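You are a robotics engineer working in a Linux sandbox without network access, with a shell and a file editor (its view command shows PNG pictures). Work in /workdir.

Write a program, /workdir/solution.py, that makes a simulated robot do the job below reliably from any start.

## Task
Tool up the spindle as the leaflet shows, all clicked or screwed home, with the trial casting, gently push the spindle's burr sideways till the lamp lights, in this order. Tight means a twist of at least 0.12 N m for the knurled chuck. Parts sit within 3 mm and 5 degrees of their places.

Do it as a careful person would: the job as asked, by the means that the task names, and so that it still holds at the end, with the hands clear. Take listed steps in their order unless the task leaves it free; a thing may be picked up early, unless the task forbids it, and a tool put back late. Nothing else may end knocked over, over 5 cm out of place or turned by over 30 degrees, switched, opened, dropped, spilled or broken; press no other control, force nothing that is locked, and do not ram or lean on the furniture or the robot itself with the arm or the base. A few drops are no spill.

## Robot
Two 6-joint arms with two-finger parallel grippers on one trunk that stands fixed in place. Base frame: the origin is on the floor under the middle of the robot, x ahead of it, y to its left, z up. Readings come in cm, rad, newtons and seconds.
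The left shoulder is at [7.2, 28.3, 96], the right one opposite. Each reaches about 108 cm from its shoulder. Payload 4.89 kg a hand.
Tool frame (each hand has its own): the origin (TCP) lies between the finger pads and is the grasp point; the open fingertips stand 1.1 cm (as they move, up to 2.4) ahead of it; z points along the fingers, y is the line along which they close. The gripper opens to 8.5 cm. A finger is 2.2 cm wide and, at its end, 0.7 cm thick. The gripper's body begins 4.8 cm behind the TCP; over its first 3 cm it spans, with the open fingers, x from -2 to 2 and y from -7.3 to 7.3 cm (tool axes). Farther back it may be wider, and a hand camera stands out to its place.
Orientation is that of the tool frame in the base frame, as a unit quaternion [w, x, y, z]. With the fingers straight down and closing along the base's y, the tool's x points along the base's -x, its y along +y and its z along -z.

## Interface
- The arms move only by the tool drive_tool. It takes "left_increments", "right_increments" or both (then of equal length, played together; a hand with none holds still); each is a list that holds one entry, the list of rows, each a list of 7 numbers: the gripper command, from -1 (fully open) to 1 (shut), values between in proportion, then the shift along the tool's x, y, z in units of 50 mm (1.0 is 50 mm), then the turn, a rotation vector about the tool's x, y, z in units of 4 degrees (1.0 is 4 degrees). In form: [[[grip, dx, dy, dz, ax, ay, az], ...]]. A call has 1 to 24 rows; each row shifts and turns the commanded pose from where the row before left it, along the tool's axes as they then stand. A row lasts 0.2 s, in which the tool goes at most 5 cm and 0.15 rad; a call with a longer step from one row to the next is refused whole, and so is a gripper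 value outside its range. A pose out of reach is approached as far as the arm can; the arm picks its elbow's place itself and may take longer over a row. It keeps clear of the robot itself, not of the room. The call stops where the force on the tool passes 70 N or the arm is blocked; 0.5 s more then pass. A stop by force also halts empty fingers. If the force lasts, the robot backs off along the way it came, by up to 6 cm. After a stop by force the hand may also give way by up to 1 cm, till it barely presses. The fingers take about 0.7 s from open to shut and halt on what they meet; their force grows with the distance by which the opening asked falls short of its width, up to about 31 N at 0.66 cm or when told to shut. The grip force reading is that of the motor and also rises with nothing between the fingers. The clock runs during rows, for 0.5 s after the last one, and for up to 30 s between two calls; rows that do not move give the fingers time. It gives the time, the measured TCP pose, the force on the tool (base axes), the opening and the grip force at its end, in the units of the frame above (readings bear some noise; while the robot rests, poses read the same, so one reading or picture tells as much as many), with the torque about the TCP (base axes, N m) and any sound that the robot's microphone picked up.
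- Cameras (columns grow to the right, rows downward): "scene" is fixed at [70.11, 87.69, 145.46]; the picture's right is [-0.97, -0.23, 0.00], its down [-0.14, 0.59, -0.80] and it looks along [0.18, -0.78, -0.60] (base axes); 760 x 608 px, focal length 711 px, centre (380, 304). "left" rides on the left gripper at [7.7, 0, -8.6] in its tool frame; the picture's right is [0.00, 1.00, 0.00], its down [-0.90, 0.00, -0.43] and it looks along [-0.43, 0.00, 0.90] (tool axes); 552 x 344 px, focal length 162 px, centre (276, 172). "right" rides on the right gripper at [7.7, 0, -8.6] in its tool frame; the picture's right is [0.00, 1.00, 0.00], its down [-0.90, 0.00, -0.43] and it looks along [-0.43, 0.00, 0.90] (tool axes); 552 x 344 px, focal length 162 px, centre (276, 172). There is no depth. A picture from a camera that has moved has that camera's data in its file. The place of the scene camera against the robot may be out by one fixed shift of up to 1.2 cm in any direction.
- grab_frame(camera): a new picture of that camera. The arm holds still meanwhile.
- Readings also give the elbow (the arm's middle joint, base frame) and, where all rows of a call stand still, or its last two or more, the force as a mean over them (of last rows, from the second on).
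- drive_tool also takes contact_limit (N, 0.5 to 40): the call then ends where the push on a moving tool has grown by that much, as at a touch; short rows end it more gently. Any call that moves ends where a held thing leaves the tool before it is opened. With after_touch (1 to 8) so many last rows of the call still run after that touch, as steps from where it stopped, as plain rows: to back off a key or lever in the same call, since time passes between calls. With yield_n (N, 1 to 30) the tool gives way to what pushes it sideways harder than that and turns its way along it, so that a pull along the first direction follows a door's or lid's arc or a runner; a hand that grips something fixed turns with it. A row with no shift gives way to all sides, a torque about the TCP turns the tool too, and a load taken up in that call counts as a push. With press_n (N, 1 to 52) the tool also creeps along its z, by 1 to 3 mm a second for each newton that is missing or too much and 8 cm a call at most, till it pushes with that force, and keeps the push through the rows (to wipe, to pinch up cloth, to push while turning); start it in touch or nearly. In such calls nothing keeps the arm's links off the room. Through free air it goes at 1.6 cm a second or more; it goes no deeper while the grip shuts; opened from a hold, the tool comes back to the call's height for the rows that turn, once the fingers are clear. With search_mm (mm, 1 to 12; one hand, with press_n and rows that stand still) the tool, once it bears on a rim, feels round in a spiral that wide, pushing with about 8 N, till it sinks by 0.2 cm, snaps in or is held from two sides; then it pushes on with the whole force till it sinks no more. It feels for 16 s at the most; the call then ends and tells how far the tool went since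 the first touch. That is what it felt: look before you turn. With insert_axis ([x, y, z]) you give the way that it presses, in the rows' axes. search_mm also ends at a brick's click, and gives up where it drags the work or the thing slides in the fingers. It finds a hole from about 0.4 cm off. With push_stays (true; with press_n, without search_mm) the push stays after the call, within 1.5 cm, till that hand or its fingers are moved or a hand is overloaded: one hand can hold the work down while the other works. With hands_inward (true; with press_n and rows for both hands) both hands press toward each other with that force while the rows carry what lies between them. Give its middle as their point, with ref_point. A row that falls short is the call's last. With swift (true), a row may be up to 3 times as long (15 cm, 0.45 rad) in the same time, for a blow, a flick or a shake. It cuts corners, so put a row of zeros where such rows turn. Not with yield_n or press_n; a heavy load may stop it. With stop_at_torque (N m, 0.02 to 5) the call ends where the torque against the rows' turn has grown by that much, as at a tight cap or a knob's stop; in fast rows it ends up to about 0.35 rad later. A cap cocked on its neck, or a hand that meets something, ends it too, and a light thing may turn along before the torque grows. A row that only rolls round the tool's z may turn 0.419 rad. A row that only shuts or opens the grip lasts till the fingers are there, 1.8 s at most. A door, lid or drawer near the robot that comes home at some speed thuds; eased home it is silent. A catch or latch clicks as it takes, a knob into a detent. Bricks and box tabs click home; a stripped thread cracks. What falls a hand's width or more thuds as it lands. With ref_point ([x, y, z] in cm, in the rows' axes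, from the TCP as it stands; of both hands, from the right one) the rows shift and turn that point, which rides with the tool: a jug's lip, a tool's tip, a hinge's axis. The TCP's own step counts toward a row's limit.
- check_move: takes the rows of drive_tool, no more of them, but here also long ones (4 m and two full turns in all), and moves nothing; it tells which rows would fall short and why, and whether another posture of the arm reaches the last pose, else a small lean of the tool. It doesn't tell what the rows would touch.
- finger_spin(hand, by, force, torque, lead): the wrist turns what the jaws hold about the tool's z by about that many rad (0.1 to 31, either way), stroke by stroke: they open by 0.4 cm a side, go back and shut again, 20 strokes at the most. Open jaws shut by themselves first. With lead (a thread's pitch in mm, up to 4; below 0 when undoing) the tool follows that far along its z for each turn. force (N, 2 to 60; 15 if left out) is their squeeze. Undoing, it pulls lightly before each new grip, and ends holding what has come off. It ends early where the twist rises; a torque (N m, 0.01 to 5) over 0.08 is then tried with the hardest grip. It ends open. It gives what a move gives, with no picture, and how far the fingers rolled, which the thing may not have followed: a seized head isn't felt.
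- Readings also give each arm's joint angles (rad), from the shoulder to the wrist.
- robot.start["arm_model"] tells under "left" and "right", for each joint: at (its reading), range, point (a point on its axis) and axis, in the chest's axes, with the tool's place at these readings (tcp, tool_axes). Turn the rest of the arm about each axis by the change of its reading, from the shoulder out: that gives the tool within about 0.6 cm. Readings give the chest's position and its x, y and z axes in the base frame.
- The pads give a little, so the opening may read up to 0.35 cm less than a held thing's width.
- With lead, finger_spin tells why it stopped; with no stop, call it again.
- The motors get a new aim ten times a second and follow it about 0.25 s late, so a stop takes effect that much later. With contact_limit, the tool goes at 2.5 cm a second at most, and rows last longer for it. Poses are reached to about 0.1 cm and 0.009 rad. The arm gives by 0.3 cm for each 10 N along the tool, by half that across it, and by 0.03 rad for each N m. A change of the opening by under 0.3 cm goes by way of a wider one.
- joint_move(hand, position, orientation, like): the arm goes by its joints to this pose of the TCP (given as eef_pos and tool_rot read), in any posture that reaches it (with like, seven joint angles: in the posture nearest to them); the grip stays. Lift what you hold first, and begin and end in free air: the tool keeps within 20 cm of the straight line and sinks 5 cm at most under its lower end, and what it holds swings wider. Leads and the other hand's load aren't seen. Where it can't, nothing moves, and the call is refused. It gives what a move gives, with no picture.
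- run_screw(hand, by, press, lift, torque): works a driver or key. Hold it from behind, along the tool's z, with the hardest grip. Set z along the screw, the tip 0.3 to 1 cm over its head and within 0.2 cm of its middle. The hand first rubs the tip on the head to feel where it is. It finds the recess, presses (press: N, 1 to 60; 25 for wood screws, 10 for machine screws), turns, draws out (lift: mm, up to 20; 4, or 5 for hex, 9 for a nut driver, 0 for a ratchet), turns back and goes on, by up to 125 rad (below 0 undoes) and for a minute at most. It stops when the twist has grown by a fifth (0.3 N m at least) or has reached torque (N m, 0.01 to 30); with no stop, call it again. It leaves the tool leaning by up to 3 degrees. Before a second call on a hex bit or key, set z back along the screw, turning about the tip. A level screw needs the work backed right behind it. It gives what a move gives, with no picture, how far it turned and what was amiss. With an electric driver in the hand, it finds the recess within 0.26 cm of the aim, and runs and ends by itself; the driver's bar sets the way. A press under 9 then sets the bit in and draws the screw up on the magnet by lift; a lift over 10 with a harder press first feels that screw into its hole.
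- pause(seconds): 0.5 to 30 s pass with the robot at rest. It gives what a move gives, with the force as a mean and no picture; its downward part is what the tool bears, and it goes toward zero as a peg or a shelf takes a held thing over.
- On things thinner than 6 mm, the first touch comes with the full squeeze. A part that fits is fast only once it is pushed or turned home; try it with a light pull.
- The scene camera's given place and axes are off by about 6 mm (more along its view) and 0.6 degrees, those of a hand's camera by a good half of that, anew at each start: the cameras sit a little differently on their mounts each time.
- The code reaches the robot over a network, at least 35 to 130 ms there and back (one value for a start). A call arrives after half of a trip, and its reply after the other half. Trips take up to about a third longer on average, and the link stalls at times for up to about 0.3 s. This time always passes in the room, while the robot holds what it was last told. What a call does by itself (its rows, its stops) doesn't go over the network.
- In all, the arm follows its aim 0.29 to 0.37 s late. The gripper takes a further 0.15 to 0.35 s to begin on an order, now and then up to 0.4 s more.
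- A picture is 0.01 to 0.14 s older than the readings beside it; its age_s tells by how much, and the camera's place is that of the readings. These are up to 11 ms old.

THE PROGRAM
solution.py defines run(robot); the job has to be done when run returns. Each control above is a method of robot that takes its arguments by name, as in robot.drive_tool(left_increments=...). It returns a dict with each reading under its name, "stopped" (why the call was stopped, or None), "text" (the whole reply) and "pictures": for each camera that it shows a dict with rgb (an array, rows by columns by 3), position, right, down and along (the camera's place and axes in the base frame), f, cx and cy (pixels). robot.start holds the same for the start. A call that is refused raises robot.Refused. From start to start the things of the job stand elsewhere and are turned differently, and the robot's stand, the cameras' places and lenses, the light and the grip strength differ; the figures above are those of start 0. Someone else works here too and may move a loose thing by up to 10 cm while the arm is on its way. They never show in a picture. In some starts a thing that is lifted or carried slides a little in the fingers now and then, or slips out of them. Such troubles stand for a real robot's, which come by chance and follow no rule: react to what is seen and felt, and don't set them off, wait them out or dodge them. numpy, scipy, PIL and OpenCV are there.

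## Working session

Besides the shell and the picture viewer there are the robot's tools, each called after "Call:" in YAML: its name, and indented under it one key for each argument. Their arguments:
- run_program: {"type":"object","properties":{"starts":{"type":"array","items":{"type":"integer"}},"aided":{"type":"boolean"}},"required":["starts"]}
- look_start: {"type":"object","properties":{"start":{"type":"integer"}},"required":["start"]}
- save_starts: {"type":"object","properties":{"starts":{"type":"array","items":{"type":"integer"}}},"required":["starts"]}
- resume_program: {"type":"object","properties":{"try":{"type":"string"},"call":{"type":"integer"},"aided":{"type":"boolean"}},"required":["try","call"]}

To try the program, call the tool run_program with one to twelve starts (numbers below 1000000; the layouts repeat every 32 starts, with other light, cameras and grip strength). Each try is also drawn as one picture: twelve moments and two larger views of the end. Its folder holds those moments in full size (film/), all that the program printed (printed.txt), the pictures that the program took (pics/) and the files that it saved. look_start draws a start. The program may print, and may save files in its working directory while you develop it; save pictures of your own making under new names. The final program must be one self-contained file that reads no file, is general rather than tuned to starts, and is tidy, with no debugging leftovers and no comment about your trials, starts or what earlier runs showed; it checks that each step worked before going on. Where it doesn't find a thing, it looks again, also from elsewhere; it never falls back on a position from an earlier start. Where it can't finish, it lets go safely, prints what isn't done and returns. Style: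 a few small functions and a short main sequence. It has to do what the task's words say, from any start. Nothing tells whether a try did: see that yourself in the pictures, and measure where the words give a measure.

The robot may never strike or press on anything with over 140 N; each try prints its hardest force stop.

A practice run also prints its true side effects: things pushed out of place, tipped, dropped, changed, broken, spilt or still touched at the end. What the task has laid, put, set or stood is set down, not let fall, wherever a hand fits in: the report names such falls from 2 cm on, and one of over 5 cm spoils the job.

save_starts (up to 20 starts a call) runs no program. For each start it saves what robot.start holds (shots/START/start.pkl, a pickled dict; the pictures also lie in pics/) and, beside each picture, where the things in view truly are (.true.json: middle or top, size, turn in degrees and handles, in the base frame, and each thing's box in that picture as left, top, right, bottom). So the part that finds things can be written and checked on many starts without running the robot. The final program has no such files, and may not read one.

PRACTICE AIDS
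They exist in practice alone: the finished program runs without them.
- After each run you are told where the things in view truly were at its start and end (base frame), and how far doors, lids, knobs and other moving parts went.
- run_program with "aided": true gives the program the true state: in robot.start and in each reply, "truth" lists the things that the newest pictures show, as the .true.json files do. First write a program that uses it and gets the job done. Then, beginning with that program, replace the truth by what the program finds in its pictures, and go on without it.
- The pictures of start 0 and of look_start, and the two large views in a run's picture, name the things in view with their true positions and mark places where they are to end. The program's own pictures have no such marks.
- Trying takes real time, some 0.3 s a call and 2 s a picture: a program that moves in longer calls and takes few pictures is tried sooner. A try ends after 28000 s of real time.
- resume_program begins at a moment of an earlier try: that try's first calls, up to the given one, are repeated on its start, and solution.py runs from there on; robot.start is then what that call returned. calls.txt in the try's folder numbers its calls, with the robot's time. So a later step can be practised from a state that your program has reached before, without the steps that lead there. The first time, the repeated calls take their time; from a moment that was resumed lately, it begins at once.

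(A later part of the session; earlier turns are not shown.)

```bash
cd /workdir; wc -l src/*.py; cat src/a_base.py src/b_arm.py
```

```text
  181 src/a_base.py
  105 src/b_arm.py
   50 src/c_view.py
   69 src/d_find.py
  147 src/e_fit.py
  176 src/f_bench.py
  516 src/g_job.py
 1244 total
"""Tool up the floating spindle (boot, ring, chuck, burr) and try it with the casting.

The hand cameras find the things by fitting their outlines; the parts are seated by feel, and each step is checked by
its click, its twist or the lamp. The main sequence is in run(), at the end.

Lengths are in cm, forces in N, headings and tilts in degrees.
"""
from collections import namedtuple
from contextlib import suppress
from itertools import cycle, product, takewhile

import cv2
import numpy as np
from scipy import ndimage
from scipy.optimize import least_squares
from scipy.spatial.transform import Rotation

UP = np.array([0.0, 0.0, 1.0])
BENCH_TOP = 74.0
HEADINGS = range(-180, 180, 10)
ATTEMPTS = 10


class Trouble(Exception):
    """A step did not work."""


# ---------------------------------------------------------------- geometry

def unit(v):
    return v / np.linalg.norm(v, axis=-1, keepdims=True)


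def level(heading):
    """The horizontal unit vector with this heading."""
    h = np.radians(heading)
    return np.stack([np.cos(h), np.sin(h), 0 * h], axis=-1)


def bearing(v):
    """The heading of a vector."""
    return np.degrees(np.arctan2(v[1], v[0]))


def wrap(angle):
    """The same angle, between -180 and 180."""
    return (angle + 180) % 360 - 180


def nearest_to(heading, headings=HEADINGS):
    """The headings, those nearest to this one first."""
    return sorted(headings, key=lambda other: abs(wrap(other - heading)))


def turned(rotvec):
    return Rotation.from_rotvec(rotvec).as_matrix()


class Frame(namedtuple("Frame", "p axes")):
    """Where a thing is: its origin, and its axes as columns."""

    def at(self, local):
        """Where points given in this frame lie."""
        return self.p + np.asarray(local) @ self.axes.T

    def local(self, points):
        """Points as seen from this frame."""
        return (points - self.p) @ self.axes

    def carry(self, inner):
        """Where a frame given in this one lies."""
        return Frame(self.at(inner.p), self.axes @ inner.axes)

    def relative(self, outer):
        """Another frame as seen from this one."""
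        return Frame(self.local(outer.p), self.axes.T @ outer.axes)

    def inverse(self):
        return self.relative(standing(0 * UP))

    def nudged(self, step):
        """Shifted along and turned about its own axes."""
        return self.carry(Frame(step[:3], turned(step[3:6])))


def standing(p, heading=0.0):
    """The frame of an upright thing with its foot at this point."""
    return Frame(np.asarray(p, float), turned(np.radians(heading) * UP))


class Pose(namedtuple("Pose", "p heading tilt")):
    """A pose of the TCP with level jaws: the camera is on the heading's side, and the fingers lean that way."""

    @property
    def frame(self):
        (ch, ct), (sh, st) = np.cos(np.radians(self[1:])), np.sin(np.radians(self[1:]))
        return Frame(self.p, np.array([[ch * ct, sh, ch * st], [sh * ct, -ch, sh * st], [st, 0, -ct]]))

    def shifted(self, by):
        return self._replace(p=self.p + by)

    def at_height(self, z):
        return self.shifted((z - self.p[2]) * UP)


def pose_of(frame):
    p, axes = frame
    heading = bearing(np.cross(UP, axes[:, 1]))
    return Pose(p, heading, np.degrees(np.arctan2(axes[:, 2] @ level(heading), -axes[2, 2])))


def line(start, goal, long_way=False, step=4.0):
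    """The poses from start to goal, each one row from the last."""
    turn, lean = wrap(goal.heading - start.heading), goal.tilt - start.tilt
    turn -= np.copysign(360, turn) * long_way
    count = int(max(np.linalg.norm(goal.p - start.p) / step, np.hypot(turn, lean) / 7.5)) + 1
    return [Pose(start.p + s * (goal.p - start.p), start.heading + s * turn, start.tilt + s * lean)
            for s in np.arange(1, count + 1) / count]


# ---------------------------------------------------------------- shapes

# Each thing as rounded prisms over its foot: x, y, half length, half width, radius, bottom, top.
BULK = {name: np.array(prisms) for name, prisms in {
    "spindle": [(0, 0, 11, 7, 0, 0, 1.4), (7.1, -1.3, 2.4, 2.4, 0, 1.4, 3.8), (0, 0, 0, 0, 3.4, 1.4, 10.9),
                (0, 0, 0, 0, 1.0, 10.9, 18.8), *((x, y, 0, 0, 1, 1.4, 2.4) for x in (-9.6, 9.6) for y in (-5.6, 5.6))],
    "leaflet": [(0.62 * k, 0, 9.7 - 0.62 * k, 21, 0, 0, 2.65 * (k + 1)) for k in range(10)],
    "casting": [(0, 0, 7.5, 4, 1, 0, 1.6), (5, 0, 0, 0, 2.2, 0, 4.6)],
    "block": [(0, 0, 6.5, 2, 0, 0, 1.8), (-4, 0, 0, 0, 0.6, 0, 5.4), (4, 0, 0, 0, 0.6, 0, 5.4)],
    "boot": [(0, 0, 0, 0, 2.6, 0, 1.8), (0, 0, 0, 0, 2.0, 0, 3.2)],
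    "ring": [(0, 0, 0, 0, 2.95, 0, 1.1)],
    "chuck": [(0, 0, 0, 0, 1.2, 0, 3.2)],
    "burr": [(0, 0, 0, 0, 0.3, 0, 3.2), (0, 0, 0, 0, 0.8, 3.2, 4.75)],
}.items()}


def distance(prisms, points):
    """From points to the nearest of the prisms."""
    points = points[..., None, :]
    side = np.linalg.norm(np.maximum(np.abs(points[..., :2] - prisms[:, :2]) - prisms[:, 2:4], 0), axis=-1)
    over = np.maximum(points[..., 2] - prisms[:, 6], prisms[:, 5] - points[..., 2])
    return np.hypot(np.maximum(side - prisms[:, 4], 0), np.maximum(over, 0)).min(axis=-1)


def corners(prism):
    """Points around the prism's bottom and top."""
    x, y, length, width, radius, *heights = prism
    around = level(np.arange(15, 360, 30))
    outline = [x, y, 0] + np.sign(around) * [length, width, 0] + around * radius
    return np.vstack([outline + z * UP for z in heights])


def spheres(prisms, frame):
    """Spheres that fill the prisms, as x, y, z, radius."""
    return np.array([(*frame.at([x + i * length, y + j * width, z]), radius)
                     for x, y, length, width, radius, *heights in prisms for z in heights
                     for i in np.linspace(-1, 1, int(length) + 1) for j in np.linspace(-1, 1, int(width) + 1)])


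def finger_reach(opening):
    """How far the fingertips stand ahead of the TCP."""
    return np.sqrt(5.7 ** 2 - (opening / 2 - 0.63) ** 2) - 3.3


def finger_prisms(opening):
    """The fingers and their links in the tool's frame."""
    half, tip = opening / 2, finger_reach(opening)
    one = np.array([(0, half + 0.4, 1.1, 0.4, 0, tip - 1.5, tip), (0, half + 0.9, 1.1, 0.9, 0, tip - 4, tip - 1.5),
                    (0, half + 1.4, 1.5, 1.7, 0, tip - 6.2, tip - 4), (0, half / 2 + 2.9, 1.9, 3, 0, -8.5, tip - 6.2)])
    return np.vstack([one, one * [1, -1, 1, 1, 1, 1, 1], (0, 0, 2, 3.4, 0, -8.5, -5.6)])


def hand_spheres(opening):
    """The fingertips, the fingers' links, and the hand's body and camera in the tool's frame, as x, y, z, radius."""
    half, tip = opening / 2, finger_reach(opening)
    tips = [(x, half + 0.45, tip - back, 0.55) for back in (0.5, 1.4) for x in (-0.6, 0.6)]
    tips += [(0, half + 0.9, tip - 2.8, 1.2)]
    links = [(0, half + 1.4, tip - 5, 1.7), (0, half / 2 + 3, -7.3, 2.3), (0, 1.2, -7.1, 2.3)]
    body = [(0, 0, -11.5, 4.5), (0, 0, -16, 4.8), (0, 0, -20, 5.2), (-4.7, 0, -10.3, 2.5), (-4.7, 0, -12.7, 2.5),
            (8, 0, -9.8, 2.8), (5, 0, -12, 2)]
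    return *(np.vstack([one, np.multiply(one, [1, -1, 1, 1])]) for one in (tips, links)), np.array(body)


# ---------------------------------------------------------------- the arms

Links = namedtuple("Links", "elbow end inner outer roll excess")


class Arm:
    """One arm: its latest readings, its reach and its basic moves."""

    UPPER, FORE, OFFSET, WRIST, HAND = 42.5, 39.2, 13.4, 10.0, 24.2
    ROLL_LIMIT = 168

    def __init__(self, robot, side):
        self.robot, self.side = robot, side
        self.inward = 1 if side == "right" else -1
        self.base = np.add(robot.start["chest position"], robot.start["arm_model"][side]["point"][0])
        self.rest = Pose(np.array([48.0, -50.0 * self.inward, 112.0]), 180, 0)
        self.grip, self.load = 1.0, None
        self.clicked = self.popped = False
        # Learnt from the pictures: the error of the camera's place, and the bench top and the spindle as it sees them.
        self.mount, self.bench_colour, self.spindle = np.zeros(6), None, None
        self.read(robot.start)

    def read(self, reply):
        w, x, y, z = reply[self.side + "_tool_rot"]
        self.frame = Frame(np.array(reply[self.side + "_eef_pos"]), Rotation.from_quat([x, y, z, w]).as_matrix())
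        # Wherever the arm stands, it must be able to move on: near a limit, that limit gives way a little.
        self.allowed_excess = max(self.links(self.frame).excess + 1, 0)
        self.opening = reply[self.side + "_grip_width"]
        self.stopped = reply["stopped"]
        heard = " ".join(line for line in reply["text"].splitlines() if line.startswith("heard"))
        self.clicked |= "snap" in heard
        self.popped |= "pop" in heard
        return reply

    @property
    def pose(self):
        return pose_of(self.frame)

    def links(self, tool):
        """The elbow, the forearm's end, the wrist's two joints, the hand's roll and the excess over the limits."""
        x, y, z = tool.axes.T
        outer = tool.p - self.HAND * z
        reach = outer - self.base
        swing = bearing(reach) - self.inward * np.degrees(np.arcsin(self.OFFSET / np.hypot(*reach[:2])))
        across = level(swing + 90)
        link = unit(np.cross(z, across))
        inner = outer - self.WRIST * link
        end = inner - self.inward * self.OFFSET * across
        span = np.linalg.norm(end - self.base)
        roll = bearing([-link @ x, link @ y])
        stretch = span - (self.UPPER + self.FORE - 0.8)
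        excess = max(abs(roll) - self.ROLL_LIMIT, 3 * stretch, 30 - span, 100 * (abs(z @ across) - 0.9))
        along = (self.UPPER ** 2 - self.FORE ** 2 + span ** 2) / (2 * span)
        way = (end - self.base) / span
        elbow = self.base + along * way + np.sqrt(max(self.UPPER ** 2 - along ** 2, 0)) * np.cross(way, across)
        return Links(elbow, end, inner, outer, roll, excess)

    def roll_between(self, start, goal):
        """How far the last joint turns from one pose to the other."""
        return abs(self.links(start.frame).roll - self.links(goal.frame).roll)

    def above(self, pose, height):
        """The pose raised to this height, or as far as the arm reaches."""
        raised = line(pose, pose.at_height(max(height, pose.p[2])), step=2)
        return [pose, *takewhile(lambda pose: self.links(pose.frame).excess < self.allowed_excess, raised)][-1]

    def call(self, control, **arguments):
        try:
            return self.read(getattr(self.robot, control)(**arguments))
        except self.robot.Refused as refusal:
            raise Trouble(f"the robot refused a move ({refusal})") from refusal

    def drive(self, rows, **how):
        for first in range(0, len(rows), 24):
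            self.call("drive_tool", **{self.side + "_increments": [rows[first:first + 24]]}, **how)
            if self.stopped:
                break

    def follow(self, poses, **how):
        """Go through these poses, one to a row."""
        frames = [self.frame] + [pose.frame for pose in poses]
        steps = [a.relative(b) for a, b in zip(frames, frames[1:])]
        self.drive([np.r_[self.grip, p / 5, Rotation.from_matrix(axes).as_rotvec(degrees=True) / 4].tolist()
                    for p, axes in steps], **how)

    def hold_still(self, rows=1, **how):
        self.drive([[self.grip] + [0.0] * 6] * rows, **how)

    def press(self, force, way, rows, **how):
        """Creep this way until the push has reached the force."""
        self.hold_still(rows, press_n=force, insert_axis=(way @ self.frame.axes).tolist(), **how)

    def jaws(self, opening):
        self.grip = float(np.clip(1 - opening / 4.25, -1, 1))
        self.hold_still()

    def settle(self, pose):
        """A short and exact move through free air."""
        x, y, z, w = Rotation.from_matrix(pose.frame.axes).as_quat().tolist()
        self.call("joint_move", hand=self.side, position=pose.p.tolist(), orientation=[w, x, y, z])

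    def look(self):
        return View(self, self.robot.grab_frame(camera=self.side)["pictures"][self.side])
```

```bash
cd /workdir; cat src/f_bench.py
```

```text
# ---------------------------------------------------------------- moving about the bench

LENS = np.array([7.7, 0, -8.6])
# Points to look at, which between them cover each arm's half of the bench.
SCAN = {"right": [(74, -4), (73, -22), (73, -38), (96, -38), (96, -15)],
        "left": [(96, 10), (96, 32), (75, 34), (74, 16)]}


class Bench:
    """The two arms, and what is known of the things within their reach."""

    def __init__(self, robot):
        self.arms = [Arm(robot, "right"), Arm(robot, "left")]
        self.things, self.places, self.views, self.pushed, self.area = {}, {}, [], [], None
        self.loose, self.screwed, self.last_click = ["boot", "ring", "chuck", "burr", "casting"], 0.0, None
        self.shifts = cycle([0 * UP, *(7 * level(np.arange(0, 1000, 137)))])

    def under(self, point):
        """The point of the bench top or of the spindle's plate that lies under this one."""
        on_plate = (np.abs(self.things["spindle"].local(point)[:2]) < [11, 7]).all()
        return np.r_[point[:2], BENCH_TOP + 1.4 * on_plate]

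    def clearance(self, arm, pose, opening, handled=()):
        """The least gap between the arm and the room; below zero if the pose is out of reach.

        The fingers and their load may touch the handled things, and the fingertips the bench top.
        """
        tool = pose.frame
        elbow, end, inner, outer, _, excess = arm.links(tool)
        if excess > arm.allowed_excess:
            return -1.0
        tips, fingers, body = hand_spheres(opening)
        near = np.vstack([tips, fingers] + ([spheres(BULK[arm.load.name], arm.load.frame)] if arm.load else []))
        hand = np.vstack([near, body])
        centres = np.vstack([tool.at(hand[:, :3]), outer, inner, (inner + end) / 2, np.linspace(end, elbow, 5)])
        radii = np.r_[hand[:, 3], 6.5, 6.5, 6, 7.5, [5.5] * 4]
        gaps = [(centres[:, 2] - radii)[len(tips):] - BENCH_TOP + 0.5]
        for name, frame in self.things.items():
            gaps.append((distance(BULK[name], frame.local(centres)) - radii)[len(near) * (name in handled):])
        return np.concatenate(gaps).min()

    def route(self, arm, start, goal):
        """Poses that lead up and across to above the goal, as low and as straight as is free; None if none do."""
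        heights = np.arange(max(min(start.p[2], goal.p[2]), BENCH_TOP + 10), 117, 3)
        wound = arm.roll_between(start, goal) > 180
        for margin, long_way, pull, height in product((2, 0.8), (wound, not wound), (0, 12, 24), heights):
            high = [pose.at_height(max(height, pose.p[2])) for pose in (start, goal)]
            first, last = arm.above(start, height), arm.above(goal, height)
            near = [pose.shifted(pull * unit((arm.base - pose.p) * [1, 1, 0])) for pose in high]
            near = [pose._replace(tilt=0) if long_way else pose for pose in near]
            across = line(first, near[0]) + line(*near, long_way) + line(near[1], last)
            if all(self.clearance(arm, pose, arm.opening) > margin for pose in across[::-1]):
                return line(start, first) + across
        return None

    def kept_low(self, arm, poses, goal):
        """The same way at a carrying pace: as low over the bench as there is room, and high only at the spindle."""
        low, high = sorted([arm.frame.p[2], goal.p[2]])
        heights = []
        for pose in poses:
            tries = np.arange(high if np.linalg.norm((pose.p - arm.spindle.p)[:2]) < 14 else low, 117)
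            free = (z for z in tries if self.clearance(arm, pose.at_height(z), arm.opening) > 2)
            heights.append(next(free, pose.p[2]))
        poses = [arm.pose, *map(Pose.at_height, poses, ndimage.maximum_filter1d(heights, 3))]
        return [pose for start, end in zip(poses, poses[1:]) for pose in line(start, end, step=2.1)]

    def travel(self, arm, goal):
        """Take the arm to this pose, with the other arm out of the way."""
        for other in self.arms:
            if other is not arm and np.linalg.norm(other.frame.p - other.rest.p) > 3:
                self.move(other, other.rest)
        self.move(arm, goal)

    def move(self, arm, goal):
        """Take the arm to this pose by a free way, going the last stretch with care."""
        poses = self.route(arm, arm.pose, goal)
        if poses is None:
            raise Trouble(f"the {arm.side} arm has no free way")
        if arm.load:
            poses = self.kept_low(arm, poses, goal)
        arm.follow(poses)
        if not arm.stopped and abs(poses[-1].p[2] - goal.p[2]) > 0.5:
            arm.follow(line(arm.pose, poses[-1]) + line(poses[-1], goal), contact_limit=8)
        if arm.stopped or np.linalg.norm(arm.frame.p - goal.p) > 2:
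            raise Trouble(f"the {arm.side} arm did not arrive ({arm.stopped})")

    def viewpoint(self, arm, point, heading, ahead, aside, heights, tilts):
        """The first free pose whose camera has the point so far ahead of it and to its left; None if none is."""
        below = point - ahead * level(heading) - aside * level(heading + 90)
        for height, tilt in product(heights, tilts):
            pose = Pose(np.zeros(3), heading, tilt)
            pose = pose.shifted(below + height * UP - pose.frame.at(LENS))
            if self.clearance(arm, pose, 0) > 3:
                return pose
        return None

    def view_from(self, arm, poses):
        """Take a picture from the first of these poses to which there is a way."""
        for pose in filter(None, poses):
            if self.route(arm, arm.pose, pose):
                self.travel(arm, pose)
                self.views.append(arm.look())
                return


def first_look(bench, shift):
    """Find the big things from high above, looking again from elsewhere while one is missing."""
    for arm in bench.arms[::-1]:
        arm.follow(line(arm.pose, arm.rest))
    for x, aside in ((76, 5), (72, 17), (72, -7)):
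        for arm in bench.arms:
            for y in (-28, -2):
                arm.follow(line(arm.pose, Pose(np.array([x, y * arm.inward + aside + shift[1], 107]), 180, -12)))
                bench.views.append(arm.look())
            arm.follow(line(arm.pose, arm.rest))
        bench.area, bench.things = bench_area(bench.views), {}
        for name in ("spindle", "casting", "leaflet"):
            for frame in spots(name, bench.views, bench.area, bench.things)[:1]:
                bench.things[name] = frame
        if len(bench.things) == 3:
            break
    if "spindle" not in bench.things:
        raise Trouble("the spindle was not found")


def circle_spindle(bench, arm):
    """Look at the spindle from sides as far apart as the arm's reach allows, and calibrate its camera on it."""
    foot = bench.things["spindle"].p
    outward = bearing(foot - arm.base)
    for turn, ahead, aside in ((-35, 8, 3), (-35, 2, -8), (-90, 5, 6), (90, 5, -6), (35, 2, 8), (35, 8, -3)):
        headings = nearest_to(outward + turn)
        poses = (bench.viewpoint(arm, foot, heading, ahead, aside, (31, 35), (35, 45)) for heading in headings)
        bench.view_from(arm, poses)
    spindle, share = calibrate(arm, [view for view in bench.views if view.arm is arm], bench.things["spindle"])
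    if share < 0.35:
        raise Trouble("the spindle does not show clearly")
    arm.spindle = bench.things["spindle"] = spindle


def scan(bench, arm, shift):
    """Look down on the arm's half of the bench, from as near and with as little turning as may be."""
    def cost(pose):
        return arm.roll_between(arm.pose, pose) + 18 * pose.p[2] + 3 * pose.tilt

    for x, y in SCAN[arm.side]:
        point = [x, y, BENCH_TOP] + shift
        poses = [bench.viewpoint(arm, point, heading, 4, 0, (26, 32, 38), (20, 35, 50)) for heading in HEADINGS]
        bench.view_from(arm, sorted(filter(None, poses), key=cost))


def place_things(bench, names):
    """Find these things in the latest views; one that does not show counts as being where it was last seen."""
    known = {name: frame for name, frame in bench.things.items() if name not in names}
    for name in (name for name in PATTERNS if name in names):
        roughs = [spot._replace(p=bench.under(spot.p)) for spot in spots(name, bench.views, bench.area, known)]
        share, frame = locate(name, bench.views, roughs)
        if share > 0.42:
            known[name] = frame
    bench.things.update(known)


def look_around(bench):
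    """Find the loose things, each time from other places; at first, the spindle and the other big things too."""
    bench.views, shift = [], next(bench.shifts)
    at_first = any(arm.spindle is None for arm in bench.arms)
    if at_first:
        first_look(bench, shift)
    distant = len(bench.views)
    for arm in bench.arms:
        if at_first:
            circle_spindle(bench, arm)
        scan(bench, arm, shift)
    del bench.views[:distant]
    place_things(bench, bench.loose + ([] if "block" in bench.things else ["block"]))
```

```bash
cd /workdir; cat src/g_job.py
```

```text
# ---------------------------------------------------------------- picking things up

# How a thing is held: its width there, the heights over its foot of the grip and of the pads' lowest corner, and the
# leans of the hand against its axis, best first. The casting is held by its boss.
BOSS = 5.0
Grip = namedtuple("Grip", "width height floor leans")
GRIPS = {
    "boot": Grip(5.15, 0.7, 0.17, (45, 37, -45, -65, -75)),
    "ring": Grip(5.8, 0.62, 0.17, (45, 37, -45)),
    "chuck": Grip(1.86, 2.3, 1.5, (45, 35, 25, 55, 65, 75, -45, -60, -75, -90)),
    "burr": Grip(1.62, 3.95, 2.35, (10, 0, 20, 45, 60, 75, -20, -45, -60, -75, -90)),
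    "casting": Grip(4.1, 2.9, 1.8, (0, 10, 20, -10, -20, 30)),
}
# Heights of a part's foot on the spindle: free over it, where it first meets it, and where it is put.
OVER = {"boot": 22, "ring": 22, "chuck": 22, "burr": 24}
ENTRY = {"boot": 18.9, "ring": 13.1, "chuck": 18.9, "burr": 21.1}
SEAT = {"boot": 9.9, "ring": 9.9, "chuck": 18.5, "burr": 19.3}
# In the spindle's frame: the middles of the seated chuck's knurl, of the seated burr's ball and of the lamp.
KNURL, BALL, LAMP = 20.6 * UP, 23.3 * UP, np.array([7.4, -0.8, 3.6])
Load = namedtuple("Load", "name frame")
Grasp = namedtuple("Grasp", "heading lean depth slack")


def off_floor(bench, pose, opening):
    """The pose, raised as far as keeps the fingertips off what lies under them."""
    tips = pose.frame.at([[x, 0, finger_reach(opening)] for x in (-1.1, 1.1)])
    return pose.shifted(max(0, *(bench.under(tip)[2] + 0.15 - tip[2] for tip in tips)) * UP)


def grip_pose(bench, name, frame, grasp):
    """The pose that has the thing as deep in the pads as its shape and the bench top allow."""
    grip, axis = GRIPS[name], frame.axes[:, 2]
    tilt = wrap(grasp.lean - np.degrees(np.arctan2(axis @ level(grasp.heading), axis[2])))
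    pose = Pose(frame.at([BOSS * (name == "casting"), 0, grip.height]), grasp.heading, tilt)
    room = grip.height - grip.floor - 2 * abs(axis @ level(grasp.heading + 90))
    slant = np.abs(level(grasp.lean)[:2])
    from_tip, from_side = np.maximum(room * slant, min(1.1, room / slant.sum()))
    inward = [np.sign(grasp.lean) * (1.1 - from_side), 0, min(from_tip, grasp.depth) - finger_reach(grip.width)]
    return off_floor(bench, pose.shifted(pose.frame.axes @ inward), grip.width)


def holding(held, foot, heading):
    """The pose that holds a thing upright with its foot at this point."""
    pose = Pose(foot, heading, np.degrees(np.arctan2(held.axes[0, 2], -held.axes[2, 2])))
    return pose.shifted(-pose.frame.axes @ held.p)


def fitting_heading(bench, arm, load, start):
    """The heading at which the arm, coming from this pose, best puts the part on the spindle; None if there is none."""
    feet = arm.spindle.at(np.outer([SEAT[load.name], OVER[load.name] + 7], UP))
    for heading in nearest_to(start.heading):
        poses = (holding(load.frame, foot, heading + swing) for foot in feet for swing in (-8, 8))
        if all(bench.clearance(arm, pose, 7, ["spindle", *SEAT]) > 1 and arm.roll_between(start, pose) < 200
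               for pose in poses):
            return heading
    return None


def grip_headings(name, frame):
    """The headings from which the jaws close square on the thing."""
    if name == "casting":
        return [bearing(frame.axes[:, 0]) + side for side in (-90, 90)]
    if abs(frame.axes[2, 2]) < 0.97:
        return [bearing(frame.axes[:, 2]) + side for side in (0, 180)]
    return HEADINGS


def room_above(bench, arm, pose, opening, name):
    """The hand's least gap to other things as it comes down on this one."""
    return min(bench.clearance(arm, pose.shifted(lift * UP), opening, [name]) for lift in (0, 3, 6.5))


def free_grasps(bench, name, frame, depth, slack):
    """The arms and grasps that touch nothing else, best first."""
    options = []
    for arm, (rank, lean), heading in product(bench.arms, enumerate(GRIPS[name].leans), grip_headings(name, frame)):
        grasp = Grasp(heading, lean, depth, slack)
        pose = grip_pose(bench, name, frame, grasp)
        gap = room_above(bench, arm, pose, GRIPS[name].width + slack, name)
        if gap > 0.05:
            strain = np.linalg.norm(pose.p - arm.base) / 30 + abs(wrap(heading - bearing(pose.p - arm.base))) / 200
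            options.append((0.3 * rank + 1.5 / min(gap, 2.5) + strain, arm, grasp))
    return [option[1:] for option in sorted(options, key=lambda option: option[0])]


def placing(load, place):
    """The pose that has the load lying at this place."""
    return pose_of(place.carry(load.frame.inverse()))


def best_grasp(bench, name, frame):
    """The best arm and grasp that can both fetch the thing and bring it where it belongs; None if there is none."""
    for depth, slack in ((2, 1.8), (0.7, 1.4), (0.35, 1.0)):
        for arm, grasp in free_grasps(bench, name, frame, depth, slack):
            pose = grip_pose(bench, name, frame, grasp)
            load = Load(name, pose.frame.relative(frame))
            if name == "casting":
                fits = room_above(bench, arm, placing(load, bench.places.get(name, frame)), 5, name) > 0
            else:
                fits = fitting_heading(bench, arm, load, pose) is not None
            if fits and bench.route(arm, arm.pose, pose.shifted(6 * UP)):
                return arm, grasp
    return None


def holds(arm):
    """Whether the load is still in the fingers; where the boot or the ring was, they may have shut on the spindle."""
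    return arm.load is not None and arm.opening > (2.3 if arm.load.name in ("boot", "ring") else 0.3)


def check_grip(arm):
    if abs(arm.opening - GRIPS[arm.load.name].width) > 0.45:
        raise Trouble(f"the {arm.load.name} is not in the fingers as it should be")


def lower(arm, pose):
    """Go to a pose near things, stopping at a touch."""
    arm.follow(line(arm.pose, pose, step=0.5), contact_limit=4)
    if arm.stopped:
        raise Trouble(f"the {arm.side} hand touched something")


def rise(arm, height):
    """Go straight up to this height over the bench."""
    arm.follow(line(arm.pose, arm.above(arm.pose, BENCH_TOP + height), step=2))


def pick(bench, name):
    """Take the thing off the bench, looking at it on the way down, and tell which arm holds it."""
    if name not in bench.things:
        raise Trouble(f"the {name} was not found")
    choice = best_grasp(bench, name, bench.things[name])
    if choice is None:
        if name != "casting":
            rearrange(bench, name)
        raise Trouble(f"no hand can take the {name} as it lies")
    arm, grasp = choice
    bench.travel(arm, grip_pose(bench, name, bench.things[name], grasp).shifted(6 * UP))
    arm.jaws(GRIPS[name].width + grasp.slack)
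    frame = bench.things.pop(name)
    for height in (3, 0.6, 0):
        share, frame = refined(name, [arm.look()], frame, ON_BENCH, (6, 3, 2))
        if share < 0.35:
            raise Trouble(f"the {name} is not where it was")
        grasp = grasp._replace(heading=nearest_to(grasp.heading, grip_headings(name, frame))[0])
        pose = grip_pose(bench, name, frame, grasp).shifted(height * UP)
        if height:
            lower(arm, pose)
    arm.settle(pose)
    if name != "casting" or name not in bench.places:
        bench.places[name] = frame
    arm.jaws(0)
    arm.load = Load(name, arm.frame.relative(frame))
    check_grip(arm)
    arm.follow(line(arm.pose, arm.pose.shifted(4 * UP), step=2.1))
    check_grip(arm)
    inspect_load(arm)
    return arm


def inspect_load(arm):
    """See how the thing sits in the fingers: where it was gripped, unless it has clearly slid."""
    name, views, frame = arm.load.name, [arm.look()], arm.frame.carry(arm.load.frame)
    axes = standing(frame.p, arm.pose.heading).axes
    kept = refined(name, views, frame, np.array([0.1, 0.1, 0, 0.03 * (name == "burr"), 0, 0]), (4, 2, 2), axes)
    slid = refined(name, views, frame, np.array([0.4, 0.1, 0.4, 0.05, 0.15, 0.02]), (10, 6, 3, 2), axes)
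    arm.load = Load(name, arm.frame.relative((slid if slid.share > kept.share + 0.25 else kept).frame))


def creep(arm, force, way=-UP, **how):
    """Press the held thing this way till it clicks or goes no further."""
    before, arm.clicked = -np.inf, False
    while not arm.clicked and arm.frame.p @ way > before + 0.1 and not arm.stopped:
        before = arm.frame.p @ way
        arm.press(force, way, 10, **how)


def let_go(arm):
    arm.load = None
    arm.jaws(arm.opening + 1.8)


def set_down(bench, arm):
    """Put the held thing where it was taken from, and let go once the bench bears it."""
    name, place = arm.load.name, bench.places[arm.load.name]
    lifted = np.linalg.norm(arm.frame.p - placing(arm.load, place).p) > 1
    if lifted:
        bench.travel(arm, placing(arm.load, place).shifted(5 * UP))
    if lifted and holds(arm):
        inspect_load(arm)
        arm.follow(line(arm.pose, placing(arm.load, place).shifted(1.5 * UP), step=0.5), contact_limit=3)
        arm.hold_still()
        for force in (3, 14) if name == "casting" else (2,):
            creep(arm, force)
    if not holds(arm):
        raise Trouble(f"the {name} has left the hand")
    bench.things[name] = place
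    let_go(arm)
    rise(arm, 14)


def stroke(bench, name, way, turn, tilt, aside):
    """The poses in which the shut fingertips come down behind a part and push it this way."""
    frame = bench.things[name]
    middle = frame.at(MIDDLE[name] * UP)
    around = shape(name, frame) - middle
    lane = around[np.abs(around @ level(way + 90) - aside) < 2]
    behind = (lane @ level(way)).min() - 1.8 - 2 * np.sin(np.radians(tilt)) * (turn == 180)
    pose = Pose(bench.under(middle) + aside * level(way + 90), way + turn, tilt)
    pose = pose.shifted(-pose.frame.axes[:, 2] * finger_reach(0) + (0.25 + 1.1 * np.sin(np.radians(tilt))) * UP)
    start, end = (pose.shifted(along * level(way)) for along in (behind, behind + 9))
    return [start.shifted(6.5 * UP), start.shifted(3 * UP), start, *line(start, end, step=1.5)]


def openness(bench, name, point):
    """How well a part at this point is clear of other things and of the bench's edge, and within reach."""
    gap = min(distance(BULK[other], frame.local(point)) for other, frame in bench.things.items() if other != name)
    edge = np.linalg.norm(MAP[~bench.area] - point, axis=1).min()
    reach = min(np.linalg.norm(point - arm.base) for arm in bench.arms)
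    return min(gap, 7) + min(edge, 14) - max(reach - 82, 0) / 2


def nudge(bench, name):
    """Push a part out into the open, and if that is needed again, another way."""
    def cost(way):
        tried = sum(abs(wrap(way - before)) < 25 for before in bench.pushed)
        return abs(axis @ level(way)) + 2 * tried - openness(bench, name, middle + 7 * level(way))

    middle, axis = bench.things[name].at(MIDDLE[name] * UP), bench.things[name].axes[:, 2]
    others = [(BULK[other], frame) for other, frame in bench.things.items() if other != name]
    tracks = {way: middle + np.outer(range(8), level(way)) for way in HEADINGS}
    gaps = {way: np.min([distance(bulk, frame.local(tracks[way])) for bulk, frame in others], axis=0) for way in tracks}
    ways = sorted((way for way in HEADINGS if gaps[way].min() > min(gaps[way][0], 1.5) - 0.25), key=cost)
    manners = list(product((90, -90, 0, 180), (0, 25, 50), (0, 0.7, -0.7)))
    for margin, way, manner, arm in product((0.4, 0.12), ways, manners, bench.arms):
        poses = stroke(bench, name, way, *manner)
        free = all(bench.clearance(arm, pose, 0, [name]) > margin for pose in poses)
        if free and bench.route(arm, arm.pose, poses[0]):
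            bench.pushed.append(way)
            bench.travel(arm, poses[0])
            arm.jaws(0)
            arm.settle(poses[1])
            lower(arm, poses[2])
            lower(arm, poses[-1])
            return


def open_spot(bench, name):
    """A point near the part where it would lie in the open."""
    here = bench.things[name].p
    nearby = [bench.under(here + far * level(way)) for far in (0, 6, 12) for way in HEADINGS]
    return max(nearby, key=lambda point: openness(bench, name, point) - np.linalg.norm(point - here) / 10)


def overturnings(bench, name, opening):
    """Arms and their grips on the wide end of a part that stands on its head, each with a place to lay it."""
    frame, spot = bench.things[name], open_spot(bench, name)
    for margin, (tilt, after), arm in product((0.5, 0.1), ((45, -20), (-10, 55), (30, -35)), bench.arms):
        poses = [Pose(frame.at(0.6 * UP), heading, tilt) for heading in HEADINGS]
        poses = [pose.shifted(pose.frame.axes[:, 2] * (0.7 - finger_reach(opening - 1.8))) for pose in poses]
        pose = max(poses, key=lambda pose: room_above(bench, arm, pose, opening, name))
        if room_above(bench, arm, pose, opening, name) > margin and bench.route(arm, arm.pose, pose.shifted(6 * UP)):
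            load = Load(name, pose.frame.relative(frame))
            for heading in nearest_to(pose.heading):
                lying = Pose(spot, heading, after).frame.carry(load.frame)
                place = Frame(lying.p + (spot[2] - shape(name, lying)[:, 2].min()) * UP, lying.axes)
                if room_above(bench, arm, placing(load, place), opening, name) > 0.5 and best_grasp(bench, name, place):
                    yield arm, pose, place


def rearrange(bench, name):
    """Give a part that no hand can take as it lies a better place: lay it over if it is on its head, else push it."""
    opening = 2 * BULK[name][0, 4] + 1.8
    choice = next(overturnings(bench, name, opening), None) if bench.things[name].axes[2, 2] < -0.85 else None
    if choice is None:
        return nudge(bench, name)
    arm, pose, bench.places[name] = choice
    bench.travel(arm, pose.shifted(6 * UP))
    arm.jaws(opening)
    lower(arm, pose)
    arm.jaws(0)
    arm.load = Load(name, arm.frame.relative(bench.things.pop(name)))
    arm.follow(line(arm.pose, arm.pose.shifted(4 * UP), step=2.1))
    return set_down(bench, arm)


# ---------------------------------------------------------------- the steps of the job

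def foot_height(arm):
    return arm.frame.carry(arm.load.frame).p[2] - BENCH_TOP


def centre_ring(arm, heading):
    """Feel for the spindle's nose with the held ring's front and back, to learn where the ring sits in the fingers."""
    around, touches = holding(arm.load.frame, arm.spindle.at(15 * UP), heading), []
    lower(arm, around)
    for way in (level(heading), -level(heading)):
        arm.settle(around.shifted(0.9 * way))
        creep(arm, 2, way)
        touches.append(arm.frame.p - around.p)
    ring = arm.frame.carry(arm.load.frame)
    slid = -np.mean(touches, axis=0) @ level(heading) * level(heading)
    arm.load = Load("ring", arm.frame.relative(Frame(ring.p + slid, ring.axes)))


def touch_down(arm, heading, offset, **how):
    """Let the held part down on the spindle, so far off its axis, and tell how low its foot gets."""
    clear = ENTRY[arm.load.name] + 1.5
    for _ in range(20):
        if foot_height(arm) < clear:
            arm.press(4, UP, 6)
    for height in (clear + 0.4, clear):
        arm.settle(holding(arm.load.frame, arm.spindle.at(height * UP) + offset, heading))
    check_grip(arm)
    if arm.popped:
        raise Trouble("a part has come loose on the spindle")
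    creep(arm, 4, **how)
    check_grip(arm)
    return foot_height(arm)


def feel_around(heading):
    """Where to try a part: on the spindle's axis first, then a little to each side."""
    near, far = 0.22 * level(heading + np.arange(0, 360, 60)), 0.45 * level(heading + np.array([0, 180]))
    return [0 * UP, *near, *far, 0 * UP]


def click_home(arm, heading):
    """Let the held part down on the spindle and press it till it clicks."""
    name = arm.load.name
    how, offsets = ({}, feel_around(heading)) if name == "burr" else ({"yield_n": 1.5}, feel_around(heading)[:3])
    if name == "ring":
        centre_ring(arm, heading)
    for offset in offsets:
        if touch_down(arm, heading, offset, **how) < ENTRY[name] - 0.5:
            for force in (7, 10):
                if not arm.clicked:
                    creep(arm, force, **how)
        if arm.clicked:
            return
    raise Trouble(f"the {name} did not click home")


def seat_on_thread(arm, heading):
    """Feel the rim of the thread with the held chuck, then find where the chuck sinks in below that."""
    rim = touch_down(arm, heading, 0.45 * level(heading + 90))
    for offset in feel_around(heading):
        height = touch_down(arm, heading, offset)
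        if height < rim - 0.25:
            return
        rim = max(rim, height)
    raise Trouble("the chuck did not find its thread")


def put_on(bench, name):
    """Take a part to the spindle, seat it and let go."""
    arm = pick(bench, name)
    heading = fitting_heading(bench, arm, arm.load, arm.pose)
    if heading is None:
        raise Trouble(f"the {name} cannot be brought to the spindle as it is held")
    bench.travel(arm, holding(arm.load.frame, arm.spindle.at(OVER[name] * UP), heading))
    check_grip(arm)
    if name == "chuck":
        seat_on_thread(arm, heading)
    else:
        click_home(arm, heading)
        bench.last_click = arm, arm.load, arm.pose
    let_go(arm)
    rise(arm, 29)
    bench.loose.remove(name)
    bench.things[name] = standing(arm.spindle.at(SEAT[name] * UP))


def press_again(bench):
    """Take hold of the part that clicked last, just as it was let go, and press it home once more."""
    arm, load, pose = bench.last_click
    empty_hands(bench)
    bench.travel(arm, pose.at_height(BENCH_TOP + 29))
    arm.jaws(GRIPS[load.name].width + 1.8)
    lower(arm, pose.shifted(0.5 * UP))
    arm.settle(pose.shifted(0.1 * UP))
    arm.jaws(0)
    there = abs(arm.opening - GRIPS[load.name].width) < 0.45
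    if there:
        creep(arm, 10, yield_n=1.5)
    let_go(arm)
    rise(arm, 29)
    if not there:
        raise Trouble(f"the {load.name} has left its seat")
    for arm in bench.arms:
        arm.popped = False


def screw_on(bench, name):
    """Seat the chuck, take it from above by its knurl and turn it tight."""
    if name in bench.loose:
        put_on(bench, name)
    options = [(arm, Pose(arm.spindle.at(KNURL), heading, 0)) for arm in bench.arms for heading in HEADINGS]
    options = [(arm, pose) for arm, pose in options if bench.clearance(arm, pose.shifted(6 * UP), 4.5) > 1]
    arm, pose = min(options, key=lambda o: np.linalg.norm(o[1].p - o[0].base) + abs(wrap(o[1].heading - 180)) / 20)
    bench.travel(arm, pose.shifted(6 * UP))
    arm.jaws(4.2)
    arm.settle(pose.shifted(3 * UP))
    arm.settle(pose)
    arm.jaws(0)
    seated = arm.opening > 2.15
    for _ in range(3 * seated):
        reply = arm.call("finger_spin", hand=arm.side, by=20, force=15, torque=0.18, lead=1.25)
        bench.screwed += reply["fingers rolled"]
        if arm.stopped:
            break
    tight = "twist" in str(arm.stopped) and bench.screwed > 12
    arm.jaws(4.2)
    rise(arm, 29)
    if not seated:
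        bench.loose.append(name)
        del bench.things[name]
    if not tight:
        raise Trouble("the chuck did not screw home")


def lamp_is_lit(arm):
    """Whether the lamp is both bright and green."""
    view = arm.look()
    pixels = view.project(arm.spindle.at(LAMP + circles(*((r / 10, 0) for r in range(1, 10)))))
    return np.percentile(sample(view.green, pixels) * (sample(view.dark, pixels) < 0.2), 97) > 0.06


def pushing(arm, heading, gap):
    """The pose that has the held casting's long edge this far short of the burr's ball."""
    pose = holding(arm.load.frame, np.zeros(3), heading)
    boss = pose.frame.carry(arm.load.frame).at([BOSS, 0, 0.6])
    return pose.shifted(arm.spindle.at(BALL) - (5.8 + gap) * level(heading) - boss)


def push_burr(bench, name):
    """Push the burr sideways with the casting's edge, towards the lamp, until that lights."""
    arm = pick(bench, name)
    for heading in nearest_to(bearing(arm.spindle.axes[:, 0])):
        ready = pushing(arm, heading, 5)
        if bench.clearance(arm, ready, 4) > 2.2 and bench.route(arm, arm.pose, ready):
            break
    bench.travel(arm, ready)
    check_grip(arm)
    inspect_load(arm)
    lower(arm, pushing(arm, heading, 0.8))
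    for force in (4, 4, 5, 7):
        arm.press(force, level(heading), 12)
        if (lit := lamp_is_lit(arm)) or not holds(arm):
            break
    arm.follow(line(arm.pose, pushing(arm, heading, 5), step=1))
    if not lit:
        raise Trouble("the lamp did not light")


def put_back(bench, name):
    """See that the casting lies where it was taken from."""
    for arm in bench.arms:
        if arm.load:
            return set_down(bench, arm)
    if name in bench.things:
        shift, turn = bench.places[name].relative(bench.things[name])
        if np.linalg.norm(shift) < 2.5 and turn[0, 0] > 0.96 and turn[2, 2] > 0.995:
            return None
    return set_down(bench, pick(bench, name))


def empty_hands(bench):
    """Put down whatever is held, and lift the hands clear."""
    for arm in bench.arms:
        arm.hold_still()
        if holds(arm):
            set_down(bench, arm)
        elif arm.load:
            let_go(arm)
        rise(arm, 29)
        arm.jaws(0)


def insist(bench, step, name):
    """Do a step; after any trouble, empty the hands, look around and begin it anew."""
    for attempt in range(ATTEMPTS):
        try:
            if attempt:
                empty_hands(bench)
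            if attempt or not bench.things:
                look_around(bench)
            if bench.last_click and any(arm.popped for arm in bench.arms):
                press_again(bench)
            return step(bench, name)
        except Trouble:
            if attempt == ATTEMPTS - 1:
                raise


def run(robot):
    """Do the steps in the leaflet's order, then take the hands clear."""
    bench = Bench(robot)
    to_do = [("click the boot home", put_on, "boot"),
             ("click the ring home", put_on, "ring"),
             ("screw the chuck tight", screw_on, "chuck"),
             ("click the burr home", put_on, "burr"),
             ("push the burr till the lamp lights", push_burr, "casting"),
             ("put the casting back", put_back, "casting")]
    try:
        while to_do:
            insist(bench, *to_do[0][1:])
            del to_do[0]
    except Trouble as trouble:
        print(f"Not done, because {trouble}: {', '.join(words for words, *_ in to_do)}.")
    with suppress(Trouble):
        empty_hands(bench)
        for arm in bench.arms:
            bench.move(arm, arm.rest)
```

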